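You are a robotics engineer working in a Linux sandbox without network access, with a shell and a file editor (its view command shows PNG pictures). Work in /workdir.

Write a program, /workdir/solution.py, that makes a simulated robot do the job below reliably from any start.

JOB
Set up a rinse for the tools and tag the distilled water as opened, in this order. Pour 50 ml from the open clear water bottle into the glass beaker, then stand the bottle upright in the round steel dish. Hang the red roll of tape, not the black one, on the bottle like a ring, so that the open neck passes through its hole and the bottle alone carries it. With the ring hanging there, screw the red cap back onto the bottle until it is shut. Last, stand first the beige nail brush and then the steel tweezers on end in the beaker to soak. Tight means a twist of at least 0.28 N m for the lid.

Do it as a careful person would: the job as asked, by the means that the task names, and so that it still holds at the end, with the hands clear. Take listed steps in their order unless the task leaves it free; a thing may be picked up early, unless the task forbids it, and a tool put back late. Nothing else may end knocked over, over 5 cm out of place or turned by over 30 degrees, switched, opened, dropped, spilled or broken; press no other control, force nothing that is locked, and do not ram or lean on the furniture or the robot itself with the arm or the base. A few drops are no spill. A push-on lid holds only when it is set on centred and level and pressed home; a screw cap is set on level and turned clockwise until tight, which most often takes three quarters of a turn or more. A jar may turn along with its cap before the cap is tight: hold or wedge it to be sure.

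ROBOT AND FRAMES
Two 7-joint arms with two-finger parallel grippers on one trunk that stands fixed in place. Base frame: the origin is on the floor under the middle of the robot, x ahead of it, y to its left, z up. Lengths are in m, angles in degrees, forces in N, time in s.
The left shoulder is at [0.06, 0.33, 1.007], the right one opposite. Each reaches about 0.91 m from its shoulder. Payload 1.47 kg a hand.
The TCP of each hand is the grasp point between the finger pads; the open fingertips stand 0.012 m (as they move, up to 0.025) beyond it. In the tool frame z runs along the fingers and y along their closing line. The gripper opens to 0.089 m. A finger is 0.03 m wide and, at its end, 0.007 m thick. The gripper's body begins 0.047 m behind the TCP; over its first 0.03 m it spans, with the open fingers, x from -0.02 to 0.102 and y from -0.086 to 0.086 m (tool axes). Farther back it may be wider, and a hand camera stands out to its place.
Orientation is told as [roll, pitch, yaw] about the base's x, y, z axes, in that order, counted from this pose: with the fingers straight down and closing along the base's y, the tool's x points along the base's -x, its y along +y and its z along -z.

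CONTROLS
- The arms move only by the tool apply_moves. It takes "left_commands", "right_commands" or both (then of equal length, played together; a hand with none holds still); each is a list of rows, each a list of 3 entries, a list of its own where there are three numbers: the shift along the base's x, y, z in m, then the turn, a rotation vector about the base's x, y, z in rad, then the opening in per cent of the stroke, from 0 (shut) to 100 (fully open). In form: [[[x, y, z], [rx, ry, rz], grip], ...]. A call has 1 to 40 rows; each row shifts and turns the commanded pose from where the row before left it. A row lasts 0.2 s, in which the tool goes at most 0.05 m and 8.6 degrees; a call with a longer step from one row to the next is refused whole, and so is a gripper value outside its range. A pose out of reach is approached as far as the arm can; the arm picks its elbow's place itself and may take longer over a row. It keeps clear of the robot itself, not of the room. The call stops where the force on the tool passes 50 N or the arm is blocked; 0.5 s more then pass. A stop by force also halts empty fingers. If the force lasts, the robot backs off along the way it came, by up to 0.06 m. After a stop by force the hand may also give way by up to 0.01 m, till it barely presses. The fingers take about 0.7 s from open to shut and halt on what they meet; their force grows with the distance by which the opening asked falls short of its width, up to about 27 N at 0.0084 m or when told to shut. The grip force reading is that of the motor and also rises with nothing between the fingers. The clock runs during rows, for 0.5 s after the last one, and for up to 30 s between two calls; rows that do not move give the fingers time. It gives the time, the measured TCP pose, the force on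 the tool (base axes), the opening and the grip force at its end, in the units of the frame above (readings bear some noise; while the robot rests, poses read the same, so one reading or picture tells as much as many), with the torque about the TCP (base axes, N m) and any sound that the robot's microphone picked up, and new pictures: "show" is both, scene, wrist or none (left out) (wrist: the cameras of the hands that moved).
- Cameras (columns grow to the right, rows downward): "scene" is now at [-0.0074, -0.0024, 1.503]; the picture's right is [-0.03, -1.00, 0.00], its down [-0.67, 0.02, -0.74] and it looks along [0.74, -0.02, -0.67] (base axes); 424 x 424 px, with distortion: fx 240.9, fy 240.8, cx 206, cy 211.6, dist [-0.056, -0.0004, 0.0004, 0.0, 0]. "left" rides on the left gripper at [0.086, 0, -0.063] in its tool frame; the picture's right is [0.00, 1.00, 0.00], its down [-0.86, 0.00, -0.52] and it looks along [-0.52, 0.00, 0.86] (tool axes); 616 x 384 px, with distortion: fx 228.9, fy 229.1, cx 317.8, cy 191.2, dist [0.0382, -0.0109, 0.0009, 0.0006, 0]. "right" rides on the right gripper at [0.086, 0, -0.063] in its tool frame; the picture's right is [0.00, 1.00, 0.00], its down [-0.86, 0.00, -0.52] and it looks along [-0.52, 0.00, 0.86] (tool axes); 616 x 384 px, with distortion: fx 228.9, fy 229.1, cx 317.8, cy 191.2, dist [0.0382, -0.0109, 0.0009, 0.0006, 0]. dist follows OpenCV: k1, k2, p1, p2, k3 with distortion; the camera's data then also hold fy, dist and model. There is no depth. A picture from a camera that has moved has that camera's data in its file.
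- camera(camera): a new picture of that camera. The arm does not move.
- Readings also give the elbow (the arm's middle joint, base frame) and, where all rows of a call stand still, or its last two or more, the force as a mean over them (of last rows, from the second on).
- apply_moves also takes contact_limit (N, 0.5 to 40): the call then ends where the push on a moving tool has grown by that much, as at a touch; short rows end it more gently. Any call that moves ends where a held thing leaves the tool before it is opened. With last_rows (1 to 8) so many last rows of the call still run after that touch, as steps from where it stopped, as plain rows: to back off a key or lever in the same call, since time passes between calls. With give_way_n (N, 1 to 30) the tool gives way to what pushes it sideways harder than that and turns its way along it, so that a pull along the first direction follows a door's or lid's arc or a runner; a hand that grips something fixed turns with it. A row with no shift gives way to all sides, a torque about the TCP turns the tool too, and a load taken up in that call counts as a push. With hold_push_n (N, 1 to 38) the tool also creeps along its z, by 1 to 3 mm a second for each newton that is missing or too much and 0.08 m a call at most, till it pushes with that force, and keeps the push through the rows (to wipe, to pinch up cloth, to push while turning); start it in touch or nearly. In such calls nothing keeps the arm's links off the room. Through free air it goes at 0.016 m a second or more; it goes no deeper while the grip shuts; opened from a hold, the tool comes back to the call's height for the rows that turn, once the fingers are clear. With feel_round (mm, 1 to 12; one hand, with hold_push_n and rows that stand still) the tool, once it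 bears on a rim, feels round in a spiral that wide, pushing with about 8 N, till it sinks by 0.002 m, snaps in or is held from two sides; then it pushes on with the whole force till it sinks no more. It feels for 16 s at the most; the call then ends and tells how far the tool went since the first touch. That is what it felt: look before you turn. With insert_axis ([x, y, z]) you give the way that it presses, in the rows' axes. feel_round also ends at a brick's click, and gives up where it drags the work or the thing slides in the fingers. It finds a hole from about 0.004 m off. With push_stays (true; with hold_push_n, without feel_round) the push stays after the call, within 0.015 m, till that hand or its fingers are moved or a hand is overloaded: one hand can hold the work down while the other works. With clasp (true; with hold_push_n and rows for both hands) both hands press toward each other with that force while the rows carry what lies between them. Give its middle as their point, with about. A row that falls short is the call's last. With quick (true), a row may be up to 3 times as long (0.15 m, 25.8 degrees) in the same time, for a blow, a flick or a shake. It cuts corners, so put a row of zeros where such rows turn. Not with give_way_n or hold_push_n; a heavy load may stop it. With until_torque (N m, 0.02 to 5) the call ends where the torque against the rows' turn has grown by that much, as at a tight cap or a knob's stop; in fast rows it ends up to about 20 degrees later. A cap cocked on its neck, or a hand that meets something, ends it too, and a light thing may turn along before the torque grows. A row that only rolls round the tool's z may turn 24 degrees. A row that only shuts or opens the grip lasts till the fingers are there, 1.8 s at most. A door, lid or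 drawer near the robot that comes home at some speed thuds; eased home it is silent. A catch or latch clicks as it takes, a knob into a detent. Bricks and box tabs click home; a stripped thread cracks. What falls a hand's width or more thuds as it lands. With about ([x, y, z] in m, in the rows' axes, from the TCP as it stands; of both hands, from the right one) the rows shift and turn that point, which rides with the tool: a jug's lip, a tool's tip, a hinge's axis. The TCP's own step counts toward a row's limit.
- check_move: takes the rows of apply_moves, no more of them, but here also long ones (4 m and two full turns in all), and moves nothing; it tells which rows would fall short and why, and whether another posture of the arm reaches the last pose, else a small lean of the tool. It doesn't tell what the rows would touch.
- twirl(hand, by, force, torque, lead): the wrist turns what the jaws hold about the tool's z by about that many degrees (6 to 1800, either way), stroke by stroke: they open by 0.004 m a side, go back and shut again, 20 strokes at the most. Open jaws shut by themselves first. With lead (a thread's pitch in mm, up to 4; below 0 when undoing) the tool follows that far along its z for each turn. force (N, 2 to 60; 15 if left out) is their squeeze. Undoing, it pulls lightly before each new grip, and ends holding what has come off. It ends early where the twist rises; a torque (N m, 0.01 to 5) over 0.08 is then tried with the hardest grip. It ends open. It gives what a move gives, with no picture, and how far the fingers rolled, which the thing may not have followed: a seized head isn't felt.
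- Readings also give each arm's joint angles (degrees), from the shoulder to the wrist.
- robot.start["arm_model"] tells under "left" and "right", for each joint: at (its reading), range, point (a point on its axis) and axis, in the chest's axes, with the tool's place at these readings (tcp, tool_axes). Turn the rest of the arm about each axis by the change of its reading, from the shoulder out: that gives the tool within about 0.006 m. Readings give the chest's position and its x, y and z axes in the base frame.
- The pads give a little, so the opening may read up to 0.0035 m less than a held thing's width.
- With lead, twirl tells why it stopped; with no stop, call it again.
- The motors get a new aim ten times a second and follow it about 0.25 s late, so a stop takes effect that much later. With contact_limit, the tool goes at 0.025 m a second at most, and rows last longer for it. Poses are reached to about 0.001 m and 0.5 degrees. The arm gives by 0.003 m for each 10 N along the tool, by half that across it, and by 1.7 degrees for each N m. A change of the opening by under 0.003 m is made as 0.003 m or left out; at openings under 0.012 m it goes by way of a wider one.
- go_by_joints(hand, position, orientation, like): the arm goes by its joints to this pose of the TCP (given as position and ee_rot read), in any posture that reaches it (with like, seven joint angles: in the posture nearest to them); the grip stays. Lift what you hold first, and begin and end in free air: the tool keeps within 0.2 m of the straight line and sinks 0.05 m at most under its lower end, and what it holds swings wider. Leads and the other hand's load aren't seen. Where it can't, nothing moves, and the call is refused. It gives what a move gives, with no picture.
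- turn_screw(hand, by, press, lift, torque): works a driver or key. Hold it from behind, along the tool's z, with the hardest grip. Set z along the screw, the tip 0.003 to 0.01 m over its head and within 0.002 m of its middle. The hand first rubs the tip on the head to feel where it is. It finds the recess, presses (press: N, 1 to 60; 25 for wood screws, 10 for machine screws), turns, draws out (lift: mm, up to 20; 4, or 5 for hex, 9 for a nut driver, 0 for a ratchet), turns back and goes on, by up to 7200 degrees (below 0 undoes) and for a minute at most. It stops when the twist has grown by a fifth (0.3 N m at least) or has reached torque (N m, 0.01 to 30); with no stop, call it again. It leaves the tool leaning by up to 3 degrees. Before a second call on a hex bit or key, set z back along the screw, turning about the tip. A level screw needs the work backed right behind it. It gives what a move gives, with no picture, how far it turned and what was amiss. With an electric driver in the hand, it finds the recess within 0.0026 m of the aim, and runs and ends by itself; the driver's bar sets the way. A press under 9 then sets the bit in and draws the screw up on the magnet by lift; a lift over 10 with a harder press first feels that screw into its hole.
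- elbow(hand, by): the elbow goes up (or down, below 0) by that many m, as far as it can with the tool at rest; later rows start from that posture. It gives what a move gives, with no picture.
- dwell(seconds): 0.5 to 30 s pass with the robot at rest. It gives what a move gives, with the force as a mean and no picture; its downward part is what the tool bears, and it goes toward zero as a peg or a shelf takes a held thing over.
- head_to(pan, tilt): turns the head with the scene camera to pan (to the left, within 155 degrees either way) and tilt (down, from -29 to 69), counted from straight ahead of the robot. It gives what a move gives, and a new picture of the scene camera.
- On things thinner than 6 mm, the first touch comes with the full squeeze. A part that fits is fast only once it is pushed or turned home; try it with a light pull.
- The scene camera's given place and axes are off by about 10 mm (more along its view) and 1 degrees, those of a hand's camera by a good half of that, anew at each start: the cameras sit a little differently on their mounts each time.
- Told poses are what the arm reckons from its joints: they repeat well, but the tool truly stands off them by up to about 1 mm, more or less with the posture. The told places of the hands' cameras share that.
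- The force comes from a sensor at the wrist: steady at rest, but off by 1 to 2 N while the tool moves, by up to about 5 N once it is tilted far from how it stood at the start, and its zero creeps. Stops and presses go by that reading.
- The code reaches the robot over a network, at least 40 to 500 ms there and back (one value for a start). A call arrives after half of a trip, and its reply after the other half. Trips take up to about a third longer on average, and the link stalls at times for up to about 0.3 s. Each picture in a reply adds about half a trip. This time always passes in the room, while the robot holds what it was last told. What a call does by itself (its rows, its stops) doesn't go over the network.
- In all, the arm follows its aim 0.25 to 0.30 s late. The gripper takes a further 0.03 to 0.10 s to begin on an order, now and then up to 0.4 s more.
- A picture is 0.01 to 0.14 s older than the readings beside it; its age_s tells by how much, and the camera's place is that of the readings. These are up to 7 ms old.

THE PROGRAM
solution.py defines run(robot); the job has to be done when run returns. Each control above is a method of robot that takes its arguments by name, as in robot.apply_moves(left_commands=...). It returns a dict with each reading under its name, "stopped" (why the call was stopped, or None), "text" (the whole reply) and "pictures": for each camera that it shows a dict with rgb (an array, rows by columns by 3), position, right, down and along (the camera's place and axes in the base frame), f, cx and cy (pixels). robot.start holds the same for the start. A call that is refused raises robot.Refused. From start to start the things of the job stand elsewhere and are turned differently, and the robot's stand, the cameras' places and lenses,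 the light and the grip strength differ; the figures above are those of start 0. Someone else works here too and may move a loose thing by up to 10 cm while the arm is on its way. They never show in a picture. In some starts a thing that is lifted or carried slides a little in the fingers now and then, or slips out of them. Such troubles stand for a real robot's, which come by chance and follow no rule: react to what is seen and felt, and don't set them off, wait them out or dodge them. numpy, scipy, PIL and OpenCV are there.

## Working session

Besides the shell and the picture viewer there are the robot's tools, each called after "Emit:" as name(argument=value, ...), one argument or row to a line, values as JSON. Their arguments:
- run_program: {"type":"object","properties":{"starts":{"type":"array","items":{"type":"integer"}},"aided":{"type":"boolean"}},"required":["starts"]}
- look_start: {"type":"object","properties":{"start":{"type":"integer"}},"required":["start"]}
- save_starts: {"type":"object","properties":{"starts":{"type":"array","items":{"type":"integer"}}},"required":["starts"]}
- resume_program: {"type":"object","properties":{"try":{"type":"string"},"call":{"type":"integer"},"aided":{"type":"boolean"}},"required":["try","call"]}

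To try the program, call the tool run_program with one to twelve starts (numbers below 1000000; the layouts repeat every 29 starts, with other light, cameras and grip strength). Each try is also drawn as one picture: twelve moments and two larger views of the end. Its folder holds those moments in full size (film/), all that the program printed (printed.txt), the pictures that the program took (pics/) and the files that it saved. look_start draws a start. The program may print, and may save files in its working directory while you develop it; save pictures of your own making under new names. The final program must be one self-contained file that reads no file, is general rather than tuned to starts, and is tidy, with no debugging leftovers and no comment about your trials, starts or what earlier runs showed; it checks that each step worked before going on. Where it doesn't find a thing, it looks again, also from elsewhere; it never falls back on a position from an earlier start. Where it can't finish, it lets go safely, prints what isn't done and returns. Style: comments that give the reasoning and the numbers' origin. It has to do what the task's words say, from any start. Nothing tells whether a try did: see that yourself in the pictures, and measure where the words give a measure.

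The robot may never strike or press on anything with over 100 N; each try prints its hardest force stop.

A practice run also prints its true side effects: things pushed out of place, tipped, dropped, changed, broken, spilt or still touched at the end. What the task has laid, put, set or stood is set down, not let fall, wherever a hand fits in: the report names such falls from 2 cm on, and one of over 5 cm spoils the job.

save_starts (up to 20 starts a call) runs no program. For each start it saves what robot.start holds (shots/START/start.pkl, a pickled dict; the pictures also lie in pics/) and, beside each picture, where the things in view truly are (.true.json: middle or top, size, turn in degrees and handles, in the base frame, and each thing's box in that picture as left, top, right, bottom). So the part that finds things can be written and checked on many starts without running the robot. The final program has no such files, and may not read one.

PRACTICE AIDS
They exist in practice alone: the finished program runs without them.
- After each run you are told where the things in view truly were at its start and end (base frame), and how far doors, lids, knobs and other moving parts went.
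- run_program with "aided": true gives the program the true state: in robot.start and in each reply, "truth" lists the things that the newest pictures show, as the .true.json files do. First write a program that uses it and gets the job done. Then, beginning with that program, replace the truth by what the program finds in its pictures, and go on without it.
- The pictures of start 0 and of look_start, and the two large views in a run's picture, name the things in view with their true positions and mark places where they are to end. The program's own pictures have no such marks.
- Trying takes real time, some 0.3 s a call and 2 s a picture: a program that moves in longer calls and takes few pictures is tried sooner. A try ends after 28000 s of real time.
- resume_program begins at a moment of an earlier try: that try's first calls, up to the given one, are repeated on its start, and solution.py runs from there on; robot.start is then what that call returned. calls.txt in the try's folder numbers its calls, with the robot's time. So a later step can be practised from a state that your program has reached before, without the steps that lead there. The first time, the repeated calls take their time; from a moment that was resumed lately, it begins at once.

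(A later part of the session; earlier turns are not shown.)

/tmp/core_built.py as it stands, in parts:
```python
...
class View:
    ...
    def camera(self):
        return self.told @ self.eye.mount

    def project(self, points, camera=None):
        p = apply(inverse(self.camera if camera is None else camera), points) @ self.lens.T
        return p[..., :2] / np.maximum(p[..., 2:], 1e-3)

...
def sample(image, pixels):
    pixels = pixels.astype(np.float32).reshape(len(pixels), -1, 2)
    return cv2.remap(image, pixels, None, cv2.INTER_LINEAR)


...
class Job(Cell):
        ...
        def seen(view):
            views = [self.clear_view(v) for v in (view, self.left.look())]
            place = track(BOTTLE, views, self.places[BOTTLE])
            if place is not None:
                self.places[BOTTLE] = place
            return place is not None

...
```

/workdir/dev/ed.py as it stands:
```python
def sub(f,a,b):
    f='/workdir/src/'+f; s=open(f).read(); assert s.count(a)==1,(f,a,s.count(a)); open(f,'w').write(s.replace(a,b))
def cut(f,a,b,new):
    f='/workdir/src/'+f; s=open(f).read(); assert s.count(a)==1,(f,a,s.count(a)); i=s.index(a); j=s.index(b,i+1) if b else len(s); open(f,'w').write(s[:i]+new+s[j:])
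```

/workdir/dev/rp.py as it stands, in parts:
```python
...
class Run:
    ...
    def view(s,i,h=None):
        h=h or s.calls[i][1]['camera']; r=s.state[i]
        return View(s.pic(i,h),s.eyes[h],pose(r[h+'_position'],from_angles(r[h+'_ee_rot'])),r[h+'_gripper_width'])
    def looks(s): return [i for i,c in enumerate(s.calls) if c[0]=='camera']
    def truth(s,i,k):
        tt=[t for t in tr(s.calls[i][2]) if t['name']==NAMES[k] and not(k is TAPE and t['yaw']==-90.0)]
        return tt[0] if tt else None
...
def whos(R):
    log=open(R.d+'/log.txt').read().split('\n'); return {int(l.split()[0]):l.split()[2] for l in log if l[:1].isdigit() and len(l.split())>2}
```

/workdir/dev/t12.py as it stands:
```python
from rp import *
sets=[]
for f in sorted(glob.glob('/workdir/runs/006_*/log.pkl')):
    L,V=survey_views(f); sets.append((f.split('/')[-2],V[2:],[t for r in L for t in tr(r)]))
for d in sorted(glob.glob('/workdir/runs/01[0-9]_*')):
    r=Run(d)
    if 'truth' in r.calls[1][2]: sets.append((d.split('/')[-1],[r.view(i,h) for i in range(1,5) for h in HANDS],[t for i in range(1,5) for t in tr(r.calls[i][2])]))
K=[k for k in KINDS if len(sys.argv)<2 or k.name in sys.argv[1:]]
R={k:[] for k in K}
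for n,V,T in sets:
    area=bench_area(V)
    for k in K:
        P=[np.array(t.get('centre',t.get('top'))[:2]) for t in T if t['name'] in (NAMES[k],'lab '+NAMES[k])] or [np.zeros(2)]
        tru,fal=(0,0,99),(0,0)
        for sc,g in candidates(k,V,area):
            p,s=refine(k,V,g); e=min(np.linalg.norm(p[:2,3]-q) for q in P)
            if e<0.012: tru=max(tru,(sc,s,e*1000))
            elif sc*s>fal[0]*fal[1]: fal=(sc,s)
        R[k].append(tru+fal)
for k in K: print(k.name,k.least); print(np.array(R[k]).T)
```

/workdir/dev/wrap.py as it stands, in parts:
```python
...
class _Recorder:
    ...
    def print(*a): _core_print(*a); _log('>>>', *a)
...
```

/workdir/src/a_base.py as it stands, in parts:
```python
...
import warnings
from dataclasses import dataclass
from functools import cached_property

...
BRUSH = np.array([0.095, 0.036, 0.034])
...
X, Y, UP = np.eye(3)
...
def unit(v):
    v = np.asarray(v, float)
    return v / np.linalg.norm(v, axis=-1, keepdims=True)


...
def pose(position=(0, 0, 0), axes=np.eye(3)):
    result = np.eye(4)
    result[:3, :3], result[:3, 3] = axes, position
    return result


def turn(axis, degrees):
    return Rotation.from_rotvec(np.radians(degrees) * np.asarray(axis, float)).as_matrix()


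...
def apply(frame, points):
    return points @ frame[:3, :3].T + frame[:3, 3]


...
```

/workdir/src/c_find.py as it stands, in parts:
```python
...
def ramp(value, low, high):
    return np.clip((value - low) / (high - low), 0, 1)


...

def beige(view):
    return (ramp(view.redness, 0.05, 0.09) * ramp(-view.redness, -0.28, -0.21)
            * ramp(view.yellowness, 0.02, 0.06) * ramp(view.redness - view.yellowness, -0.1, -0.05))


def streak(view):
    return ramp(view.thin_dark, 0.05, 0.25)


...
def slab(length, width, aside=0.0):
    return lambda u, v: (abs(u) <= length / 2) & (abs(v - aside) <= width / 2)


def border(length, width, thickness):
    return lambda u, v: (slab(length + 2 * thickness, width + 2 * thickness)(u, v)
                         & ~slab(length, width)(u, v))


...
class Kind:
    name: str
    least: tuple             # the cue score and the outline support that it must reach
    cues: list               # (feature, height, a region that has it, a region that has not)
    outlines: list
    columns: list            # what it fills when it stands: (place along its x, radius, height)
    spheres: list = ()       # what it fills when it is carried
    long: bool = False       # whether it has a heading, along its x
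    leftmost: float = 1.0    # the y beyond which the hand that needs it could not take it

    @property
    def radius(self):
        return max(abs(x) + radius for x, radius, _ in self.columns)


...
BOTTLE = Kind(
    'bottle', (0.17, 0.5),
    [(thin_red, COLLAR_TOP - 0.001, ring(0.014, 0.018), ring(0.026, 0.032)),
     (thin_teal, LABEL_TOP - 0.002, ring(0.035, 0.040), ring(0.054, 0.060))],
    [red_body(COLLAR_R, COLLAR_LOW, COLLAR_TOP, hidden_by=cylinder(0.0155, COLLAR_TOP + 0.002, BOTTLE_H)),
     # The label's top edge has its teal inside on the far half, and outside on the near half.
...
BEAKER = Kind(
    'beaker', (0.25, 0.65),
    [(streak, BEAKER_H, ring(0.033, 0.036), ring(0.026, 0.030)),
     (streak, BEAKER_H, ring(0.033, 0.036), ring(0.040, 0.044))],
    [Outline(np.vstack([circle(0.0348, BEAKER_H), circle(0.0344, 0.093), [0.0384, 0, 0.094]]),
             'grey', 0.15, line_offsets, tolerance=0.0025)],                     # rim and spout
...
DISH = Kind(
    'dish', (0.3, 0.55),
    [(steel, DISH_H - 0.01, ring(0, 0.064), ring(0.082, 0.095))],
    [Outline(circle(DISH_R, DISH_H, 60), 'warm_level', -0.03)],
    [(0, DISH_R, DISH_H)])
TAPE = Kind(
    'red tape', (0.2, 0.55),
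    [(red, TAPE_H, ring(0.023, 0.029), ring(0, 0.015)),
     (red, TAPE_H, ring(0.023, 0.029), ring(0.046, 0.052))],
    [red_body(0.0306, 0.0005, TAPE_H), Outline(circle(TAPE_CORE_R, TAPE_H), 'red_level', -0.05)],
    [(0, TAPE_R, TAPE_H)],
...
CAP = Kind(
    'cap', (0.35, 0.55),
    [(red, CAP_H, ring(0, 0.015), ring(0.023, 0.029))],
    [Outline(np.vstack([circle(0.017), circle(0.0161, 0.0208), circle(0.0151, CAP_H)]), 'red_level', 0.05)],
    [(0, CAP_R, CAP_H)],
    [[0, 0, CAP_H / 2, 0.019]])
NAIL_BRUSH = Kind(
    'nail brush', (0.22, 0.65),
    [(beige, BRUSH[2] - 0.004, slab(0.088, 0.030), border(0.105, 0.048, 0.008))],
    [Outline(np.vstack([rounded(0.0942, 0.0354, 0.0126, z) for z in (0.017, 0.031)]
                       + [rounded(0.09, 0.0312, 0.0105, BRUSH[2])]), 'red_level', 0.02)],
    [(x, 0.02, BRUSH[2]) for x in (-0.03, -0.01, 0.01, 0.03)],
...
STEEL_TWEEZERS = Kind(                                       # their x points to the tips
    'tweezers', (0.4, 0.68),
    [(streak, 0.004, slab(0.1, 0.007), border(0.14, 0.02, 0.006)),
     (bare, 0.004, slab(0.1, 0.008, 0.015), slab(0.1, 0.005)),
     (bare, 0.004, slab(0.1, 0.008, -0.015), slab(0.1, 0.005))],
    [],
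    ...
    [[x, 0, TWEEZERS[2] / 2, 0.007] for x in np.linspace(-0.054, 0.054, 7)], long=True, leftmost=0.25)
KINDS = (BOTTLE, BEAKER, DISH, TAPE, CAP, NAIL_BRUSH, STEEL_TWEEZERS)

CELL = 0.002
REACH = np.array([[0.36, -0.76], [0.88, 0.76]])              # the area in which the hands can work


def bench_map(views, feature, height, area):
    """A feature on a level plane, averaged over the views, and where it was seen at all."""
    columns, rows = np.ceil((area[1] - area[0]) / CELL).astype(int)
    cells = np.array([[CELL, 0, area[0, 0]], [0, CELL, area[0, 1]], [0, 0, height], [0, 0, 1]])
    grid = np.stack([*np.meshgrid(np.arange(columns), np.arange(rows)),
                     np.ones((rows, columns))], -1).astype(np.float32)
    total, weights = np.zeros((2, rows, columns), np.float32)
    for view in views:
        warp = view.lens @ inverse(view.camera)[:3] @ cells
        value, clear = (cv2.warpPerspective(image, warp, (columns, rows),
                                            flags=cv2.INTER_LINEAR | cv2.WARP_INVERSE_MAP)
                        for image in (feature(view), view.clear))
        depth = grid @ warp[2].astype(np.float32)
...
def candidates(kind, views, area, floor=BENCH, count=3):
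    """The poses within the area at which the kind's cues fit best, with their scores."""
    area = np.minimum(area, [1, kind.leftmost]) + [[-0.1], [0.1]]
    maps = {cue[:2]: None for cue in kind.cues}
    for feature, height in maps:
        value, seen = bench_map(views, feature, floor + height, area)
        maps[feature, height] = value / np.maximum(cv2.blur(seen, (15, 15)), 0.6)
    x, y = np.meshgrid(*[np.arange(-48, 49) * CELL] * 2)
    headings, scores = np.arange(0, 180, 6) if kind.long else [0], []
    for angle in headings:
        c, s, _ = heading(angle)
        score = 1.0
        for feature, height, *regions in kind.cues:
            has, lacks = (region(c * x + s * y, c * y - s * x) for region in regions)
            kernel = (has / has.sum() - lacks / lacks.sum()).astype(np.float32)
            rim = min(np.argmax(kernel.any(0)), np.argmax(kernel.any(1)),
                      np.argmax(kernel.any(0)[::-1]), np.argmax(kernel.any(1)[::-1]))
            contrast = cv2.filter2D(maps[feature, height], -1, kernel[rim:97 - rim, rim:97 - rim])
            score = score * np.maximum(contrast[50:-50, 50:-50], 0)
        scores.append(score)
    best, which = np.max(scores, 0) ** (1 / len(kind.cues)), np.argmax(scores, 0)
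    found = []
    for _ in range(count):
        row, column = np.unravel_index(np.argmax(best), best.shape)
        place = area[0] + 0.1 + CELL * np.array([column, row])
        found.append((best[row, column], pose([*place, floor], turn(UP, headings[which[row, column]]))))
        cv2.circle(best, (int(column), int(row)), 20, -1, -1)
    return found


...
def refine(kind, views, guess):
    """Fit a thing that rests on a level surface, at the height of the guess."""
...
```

View /workdir/v/a.png

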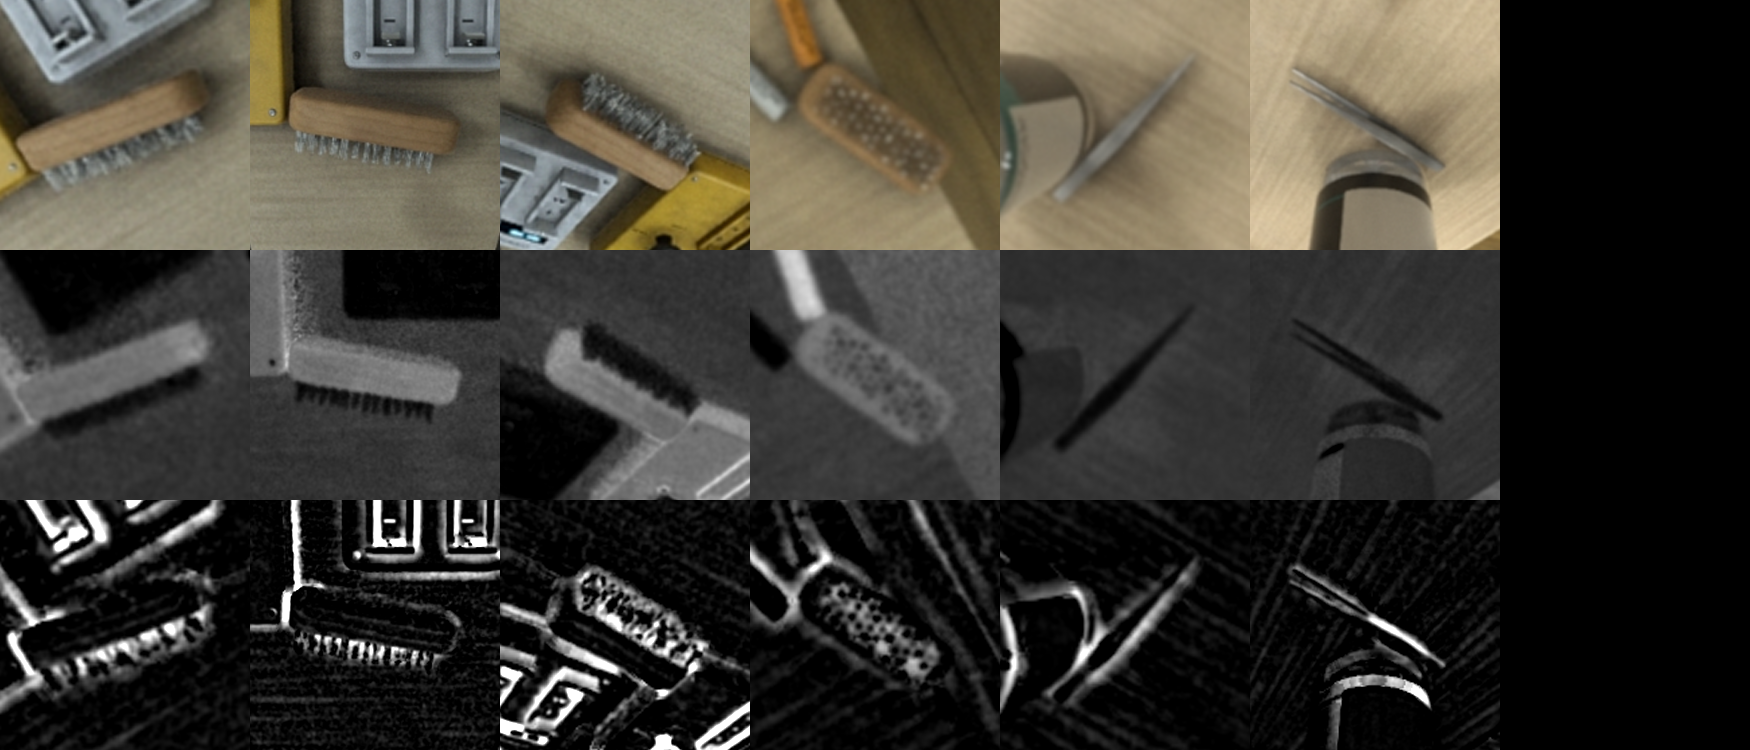

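```bash
cd /workdir/dev; export OMP_NUM_THREADS=1 OPENBLAS_NUM_THREADS=1; python3 - <<'E'
from ed import *
sub('a_base.py',"from dataclasses import dataclass\n","from dataclasses import dataclass, replace\n")
cut('c_find.py',"def beige(view):","def streak",'''def tan(view):
    return (ramp(view.redness, 0.04, 0.08) * ramp(-view.redness, -0.28, -0.21)
            * ramp(view.redness - view.yellowness, -0.1, -0.05))


def beige(view):
    return tan(view) * ramp(view.redness, 0.05, 0.09) * ramp(view.yellowness, 0.02, 0.06)


''')
sub('c_find.py',"""    long: bool = False       # whether it has a heading, along its x
""","""    long: bool = False       # whether it has a heading, along its x
    lopsided: bool = False   # whether its cues differ between its left and its right
""")
sub('c_find.py',"np.arange(0, 180, 6) if kind.long else [0], []","np.arange(0, 360 if kind.lopsided else 180, 6) if kind.long else [0], []")
sub('c_find.py',"""KINDS = (BOTTLE, BEAKER, DISH, TAPE, CAP, NAIL_BRUSH, STEEL_TWEEZERS)
""",'''KINDS = (BOTTLE, BEAKER, DISH, TAPE, CAP, NAIL_BRUSH, STEEL_TWEEZERS)


def rolled_brush(roll, cues, **more):
    """How the brush looks when it lies rolled over by this angle. It fills the same room."""
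    frame = pose(BRUSH[2] / 2 * UP, turn(X, roll)) @ pose(-BRUSH[2] / 2 * UP)
    return replace(NAIL_BRUSH, cues=cues, **more, outlines=[
        replace(outline, body=apply(frame, outline.body)) for outline in NAIL_BRUSH.outlines])


# After a fall it may lie on its back, or on its side and leaning on its streaky bristles.
BRUSH_ON_BACK = rolled_brush(180, [(tan, 0.014, slab(0.088, 0.030), border(0.105, 0.048, 0.008)),
                                   (streak, 0.025, slab(0.07, 0.018), border(0.11, 0.056, 0.008))])
BRUSH_ON_SIDE = rolled_brush(77, [(tan, 0.03, slab(0.086, 0.014, -0.006), border(0.105, 0.056, 0.008)),
                                  (streak, 0.022, slab(0.074, 0.012, 0.012), slab(0.08, 0.01, -0.007))],
                             lopsided=True)
GUISES = {NAIL_BRUSH: (NAIL_BRUSH, BRUSH_ON_BACK, BRUSH_ON_SIDE)}
''')
E
cat > t54.py <<'E'
# brush guises on single views (and survey sets): best (score,support,err) for each guise
from rp import *
G=GUISES[NAIL_BRUSH]
for d in sys.argv[1:]:
    R=Run(d); W=whos(R); area=REACH; seen=set()
    for i in [i for i in R.looks() if 'watch' in W[i] and 'set_in' not in W[i] or 'reach_for/look' in W[i] and 'brush' in W[i]]:
        t=R.truth(i,NAIL_BRUSH); v=R.view(i)
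        if not t or abs(t['centre'][2]-.767)>.004 or sample(v.clear,v.project(np.array([t['centre']])))[0,0]<.9: continue
        key=tuple(np.round(v.camera[:3,3],2))
        if key in seen: continue
        seen.add(key); out=[]; c=np.array(t['centre']); a=c[:2]+[[-.2],[.2]]
        for g in G:
            best=max([(sc*s,sc,s,np.linalg.norm(p[:2,3]-c[:2])*1000) for sc,q in candidates(g,[v],a) for p,s in [refine(g,[v],q)]],key=lambda x:x[0]*(x[2]>.5)+x[0]*.01)
            out.append('%.2f %.2f %3.0f'%best[1:])
        e=v.camera[:3,3]-c; print(d[-3:],i,'tilt',t['tilt'],f'd{np.linalg.norm(e):.2f} el{np.degrees(np.arcsin(unit(e)[2])):.0f} |',' | '.join(out))
E
python3 t54.py 013_start210 017_start217 017_start218 017_start219 017_start215
```

```text
210 141 tilt 0 d0.26 el72 | 0.22 1.00   3 | 0.17 0.24 208 | 0.52 0.55  13
210 143 tilt 0 d0.17 el74 | 0.32 0.99   2 | 0.22 0.05  11 | 0.42 0.48  13
210 153 tilt 180 d0.33 el83 | 0.14 0.23 136 | 0.36 1.00   2 | 0.37 0.26   7
210 156 tilt 180 d0.35 el72 | 0.10 0.93   3 | 0.33 0.96   3 | 0.27 0.14  10
210 159 tilt 180 d0.36 el66 | 0.17 0.27 180 | 0.33 1.00   2 | 0.38 0.18  23
210 167 tilt 180 d0.59 el23 | 0.02 0.22 111 | 0.14 0.25  35 | 0.22 0.38 111
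210 178 tilt 180 d0.33 el82 | 0.17 0.20 173 | 0.29 1.00   4 | 0.16 0.29 140
210 181 tilt 180 d0.36 el64 | 0.11 0.80   7 | 0.28 0.98   4 | 0.09 0.29  48
210 184 tilt 180 d0.35 el68 | 0.16 0.23 184 | 0.36 1.00   3 | 0.43 0.14  14
210 228 tilt 180 d0.33 el86 | 0.14 0.24 140 | 0.38 1.00   2 | 0.37 0.28   5
210 231 tilt 180 d0.35 el69 | 0.11 0.68   6 | 0.37 0.98   4 | 0.32 0.22  13
210 237 tilt 180 d0.44 el48 | 0.13 0.16  82 | 0.10 1.00   2 | 0.27 0.16  25
210 256 tilt 180 d0.35 el72 | 0.10 0.46 205 | 0.33 0.98   3 | 0.28 0.14  11
217 21 tilt 180 d0.33 el81 | 0.11 0.18  51 | 0.19 0.69  15 | 0.21 0.33  49
217 24 tilt 180 d0.19 el84 | 0.05 0.51   3 | 0.22 0.93   3 | 0.26 0.11   7
217 27 tilt 180 d0.20 el42 | 0.08 0.32  30 | 0.28 0.63   2 | 0.30 0.20   9
217 42 tilt 180 d0.46 el46 | 0.32 0.15  37 | 0.42 0.26   6 | 0.36 0.24  26
218 21 tilt 77 d0.36 el64 | 0.09 0.40  48 | 0.24 0.42   6 | 0.51 0.91   5
218 24 tilt 77 d0.18 el86 | 0.26 0.30   4 | 0.27 0.37   8 | 0.51 0.78   5
218 27 tilt 77 d0.27 el44 | 0.33 0.32  17 | 0.28 0.25  32 | 0.57 0.45   8
218 45 tilt 77 d0.25 el47 | 0.40 0.61   2 | 0.20 0.20  25 | 0.66 0.51   3
218 48 tilt 77 d0.27 el28 | 0.36 0.15  30 | 0.21 0.23  38 | 0.54 0.20   8
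219 27 tilt 0 d0.50 el40 | 0.76 1.00   2 | 0.25 0.21  28 | 0.67 0.40   9
215 27 tilt 0 d0.42 el53 | 0.40 1.00   2 | 0.24 0.24  25 | 0.56 0.32  14
215 30 tilt 0 d0.37 el32 | 0.20 0.11   9 | 0.18 0.06  16 | 0.44 0.03  27
```

```bash
cd /workdir/dev; export OMP_NUM_THREADS=1 OPENBLAS_NUM_THREADS=1; python3 t12.py 'nail brush' | cut -c1-200; python3 - <<'E'
from ed import *
cut('c_find.py',"def tan(view):","def streak",'''def beige(view):
    return (ramp(view.redness, 0.04, 0.08) * ramp(-view.redness, -0.28, -0.21)
            * ramp(view.redness - view.yellowness, -0.1, -0.05))


def bristly(view):
    return ramp(cv2.blur(view.thin_dark, (5, 5)), 0.025, 0.06)


def smooth_beige(view):
    return beige(view) * (1 - bristly(view))


''')
sub('c_find.py',"[(beige, BRUSH[2] - 0.004, slab(0.088, 0.030), border(0.105, 0.048, 0.008))],","[(beige, 0.03, slab(0.088, 0.030), border(0.105, 0.048, 0.008)),\n     (smooth_beige, 0.03, slab(0.07, 0.016), border(0.105, 0.048, 0.008))],")
sub('c_find.py',"[(tan, 0.014,","[(beige, 0.014,")
sub('c_find.py',"[(tan, 0.03,","[(beige, 0.03,")
sub('c_find.py',"(streak, 0.025, slab(0.07, 0.018), border(0.11, 0.056, 0.008))","(bristly, 0.025, slab(0.07, 0.016), border(0.125, 0.07, 0.008))")
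sub('c_find.py',"(streak, 0.022,","(bristly, 0.022,")
sub('c_find.py',"leaning on its streaky bristles","leaning on its bristles")
E
python3 t12.py 'nail brush' | cut -c1-200; python3 t54.py 013_start210 017_start217 017_start218 017_start219 017_start215
```

```text
210 141 tilt 0 d0.26 el72 | 0.58 1.00   3 | 0.29 0.30 190 | 0.70 0.55  13
210 143 tilt 0 d0.17 el74 | 0.62 0.99   2 | 0.32 0.11  13 | 0.54 0.28   6
210 153 tilt 180 d0.33 el83 | 0.19 0.19   9 | 0.56 1.00   2 | 0.38 0.21   8
210 156 tilt 180 d0.35 el72 | 0.13 0.74   4 | 0.47 0.96   3 | 0.32 0.12  19
210 159 tilt 180 d0.36 el66 | 0.16 0.25 181 | 0.42 1.00   2 | 0.22 0.28  25
210 167 tilt 180 d0.59 el23 | 0.03 0.63 185 | 0.13 0.38  46 | 0.28 0.40 109
210 178 tilt 180 d0.33 el82 | 0.22 0.89   3 | 0.53 1.00   4 | 0.40 0.31   4
210 181 tilt 180 d0.36 el64 | 0.12 0.24 176 | 0.45 0.98   4 | 0.31 0.15  21
210 184 tilt 180 d0.35 el68 | 0.09 0.98   8 | 0.46 1.00   3 | 0.34 0.32  21
210 228 tilt 180 d0.33 el86 | 0.19 0.42  40 | 0.60 1.00   2 | 0.49 0.42   3
210 231 tilt 180 d0.35 el69 | 0.15 0.25 176 | 0.49 0.98   3 | 0.34 0.16  22
210 237 tilt 180 d0.44 el48 | 0.18 0.21  46 | 0.46 0.53  24 | 0.38 0.18  25
210 256 tilt 180 d0.35 el72 | 0.14 0.67   7 | 0.48 0.98   3 | 0.32 0.13  18
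217 21 tilt 180 d0.33 el81 | 0.14 0.16  20 | 0.34 0.93   3 | 0.32 0.36  44
217 24 tilt 180 d0.19 el84 | 0.19 0.18  50 | 0.41 0.93   3 | 0.46 0.10   5
217 27 tilt 180 d0.20 el42 | 0.21 0.06  35 | 0.42 0.63   2 | 0.29 0.16  20
217 42 tilt 180 d0.46 el46 | 0.48 0.17  32 | 0.67 0.15  15 | 0.54 0.20  25
218 21 tilt 77 d0.36 el64 | 0.44 0.34  10 | 0.34 0.44   6 | 0.73 0.91   5
218 24 tilt 77 d0.18 el86 | 0.61 0.35   2 | 0.40 0.38   8 | 0.81 0.78   5
218 27 tilt 77 d0.27 el44 | 0.61 0.45   1 | 0.35 0.38  33 | 0.74 0.58   2
218 45 tilt 77 d0.25 el47 | 0.66 0.59   2 | 0.31 0.23  12 | 0.84 0.41   3
218 48 tilt 77 d0.27 el28 | 0.55 0.27  24 | 0.29 0.23  44 | 0.42 0.36  11
219 27 tilt 0 d0.50 el40 | 0.95 1.00   2 | 0.32 0.41  50 | 0.88 0.36   9
215 27 tilt 0 d0.42 el53 | 0.68 1.00   2 | 0.35 0.27  24 | 0.74 0.31  16
215 30 tilt 0 d0.37 el32 | 0.58 0.06  32 | 0.18 0.05  41 | 0.21 0.50  11Traceback (most recent call last):
  File "/workdir/dev/t12.py", line 6, in <module>
    r=Run(d)
  File "/workdir/dev/rp.py", line 4, in __init__
    s.d=d=d if d.startswith('/') else '/workdir/runs/'+d; s.calls=pickle.load(open(d+'/calls.pkl','rb')); s.eyes={h:Eye() for h in HANDS}; s.state=[]; cur={}
                                                                              ~~~~^^^^^^^^^^^^^^^^^^^^^
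FileNotFoundError: [Errno 2] No such file or directory: '/workdir/runs/014_start210/calls.pkl'
Traceback (most recent call last):
  File "/workdir/dev/t12.py", line 6, in <module>
    r=Run(d)
  File "/workdir/dev/rp.py", line 4, in __init__
    s.d=d=d if d.startswith('/') else '/workdir/runs/'+d; s.calls=pickle.load(open(d+'/calls.pkl','rb')); s.eyes={h:Eye() for h in HANDS}; s.state=[]; cur={}
                                                                              ~~~~^^^^^^^^^^^^^^^^^^^^^
FileNotFoundError: [Errno 2] No such file or directory: '/workdir/runs/014_start210/calls.pkl'
```

```bash
cd /workdir; wc -l src/*.py; cat src/a_base.py; cat build.sh
```

```text
   139 src/a_base.py
   280 src/b_camera.py
   374 src/c_find.py
   303 src/d_arm.py
   478 src/e_hand.py
   474 src/f_job.py
  2048 total
"""Pour 50 ml, stand the bottle in the dish, ring it with tape, cap it, and soak two tools.

The right hand pours, holds the bottle and moves the tools; the left hand brings the tape and
the cap. Everything is found with the two hand cameras, which are first calibrated against the
bench and the fingers. Lengths are in m, forces in N, and a pose is a 4 x 4 matrix.
"""
import copy
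import warnings
from dataclasses import dataclass, replace
from functools import cached_property

import cv2
import numpy as np
from scipy.sparse import coo_matrix
from scipy.sparse.csgraph import connected_components
from scipy.spatial.transform import Rotation

# Sizes of the bench and of the things on it, as measured. Heights count from a thing's foot.
BENCH = 0.75
BOTTLE_R, BOTTLE_H, SHOULDER_H, NECK_H = 0.038, 0.243, 0.16, 0.218
MOUTH_R = 0.014
COLLAR_R, COLLAR_LOW, COLLAR_TOP = 0.0162, 0.218, 0.222    # the red band under the thread
LABEL_R, LABEL_TOP = 0.0377, 0.14                           # its top stripe is teal
BEAKER_R, BEAKER_H, BEAKER_WALL, BEAKER_FLOOR = 0.0355, 0.095, 0.002, 0.004
DISH_R, DISH_H, DISH_FLOOR, DISH_FLOOR_R = 0.0755, 0.042, 0.014, 0.058
TAPE_R, TAPE_CORE_R, TAPE_HOLE_R, TAPE_H = 0.031, 0.0203, 0.0175, 0.019
CAP_R, CAP_H = 0.0175, 0.022
BRUSH = np.array([0.095, 0.036, 0.034])
TWEEZERS = np.array([0.120, 0.011, 0.009])

X, Y, UP = np.eye(3)
HANDS = ('left', 'right')
STROKE = 0.089
FINGERS_DOWN = np.diag([-1.0, 1.0, -1.0])                   # where roll, pitch and yaw are zero


class Trouble(Exception):
    """A step did not work; the message says how."""


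class NoWay(Trouble):
    """No move was found that keeps clear of everything, so nothing has been touched."""


class Refusal(Trouble):
    """The robot refused a call, so nothing has moved."""


# ------------------------------------------------------------------------------------ geometry

def unit(v):
    v = np.asarray(v, float)
    return v / np.linalg.norm(v, axis=-1, keepdims=True)


def heading(degrees):
    return np.array([np.cos(np.radians(degrees)), np.sin(np.radians(degrees)), 0.0])


def bearing(v):
    return np.degrees(np.arctan2(v[1], v[0]))


def pose(position=(0, 0, 0), axes=np.eye(3)):
    result = np.eye(4)
    result[:3, :3], result[:3, 3] = axes, position
    return result


def turn(axis, degrees):
    return Rotation.from_rotvec(np.radians(degrees) * np.asarray(axis, float)).as_matrix()


def nudge(six):
    """The pose made of a shift and a rotation vector."""
    return pose(six[:3], Rotation.from_rotvec(six[3:6]).as_matrix())


def axes_from(z, x):
    """Axes with this z, and with their x as near to the given one as can be."""
    z = unit(z)
    x = unit(x - z * (x @ z))
    return np.column_stack([x, np.cross(z, x), z])


def from_angles(angles):
    return Rotation.from_euler('xyz', angles, degrees=True).as_matrix() @ FINGERS_DOWN


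def to_angles(axes):
    with warnings.catch_warnings():
        warnings.simplefilter('ignore')      # a level tool is in gimbal lock, which does no harm
        return Rotation.from_matrix(axes @ FINGERS_DOWN).as_euler('xyz', degrees=True)


def shifted(frame, shift):
    return pose(frame[:3, 3] + shift, frame[:3, :3])


def backed(tool, distance, up=0.0):
    return shifted(tool, up * UP - distance * tool[:3, 2])


def at_height(frame, z):
    return shifted(frame, (z - frame[2, 3]) * UP)


def apply(frame, points):
    return points @ frame[:3, :3].T + frame[:3, 3]


def inverse(frame):
    return np.linalg.inv(frame)


def difference(a, b):
    """The shift and the rotation vector, in base axes, that lead from pose a to pose b."""
    return b[:3, 3] - a[:3, 3], Rotation.from_matrix(b[:3, :3] @ a[:3, :3].T).as_rotvec()


def apart(a, b):
    """The level distance between two poses."""
    return np.linalg.norm(a[:2, 3] - b[:2, 3])


def lean(frame):
    """The angle in degrees between a frame's z and the vertical."""
    return np.degrees(np.arccos(np.clip(frame[2, 2], -1, 1)))


def circle(radius, z=0.0, count=36):
    a = np.linspace(0, 2 * np.pi, count, endpoint=False)
    return np.c_[radius * np.cos(a), radius * np.sin(a), np.full(count, z)]


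def tip_reach(width):
    """How far the fingertips stand beyond the TCP; they swing on an arc (felt on the bench)."""
    return np.interp(width, [0.008, 0.0326, 0.062, STROKE], [0.025, 0.0244, 0.0205, 0.012])

#!/bin/sh
# ./build.sh dev -> with the logging wrapper; ./build.sh -> the final program
cd /workdir; cat src/*.py > solution.py
[ "$1" = dev ] && cat dev/wrap.py >> solution.py
python3 -c "import ast;ast.parse(open('/workdir/solution.py').read())"; wc -l solution.py
```

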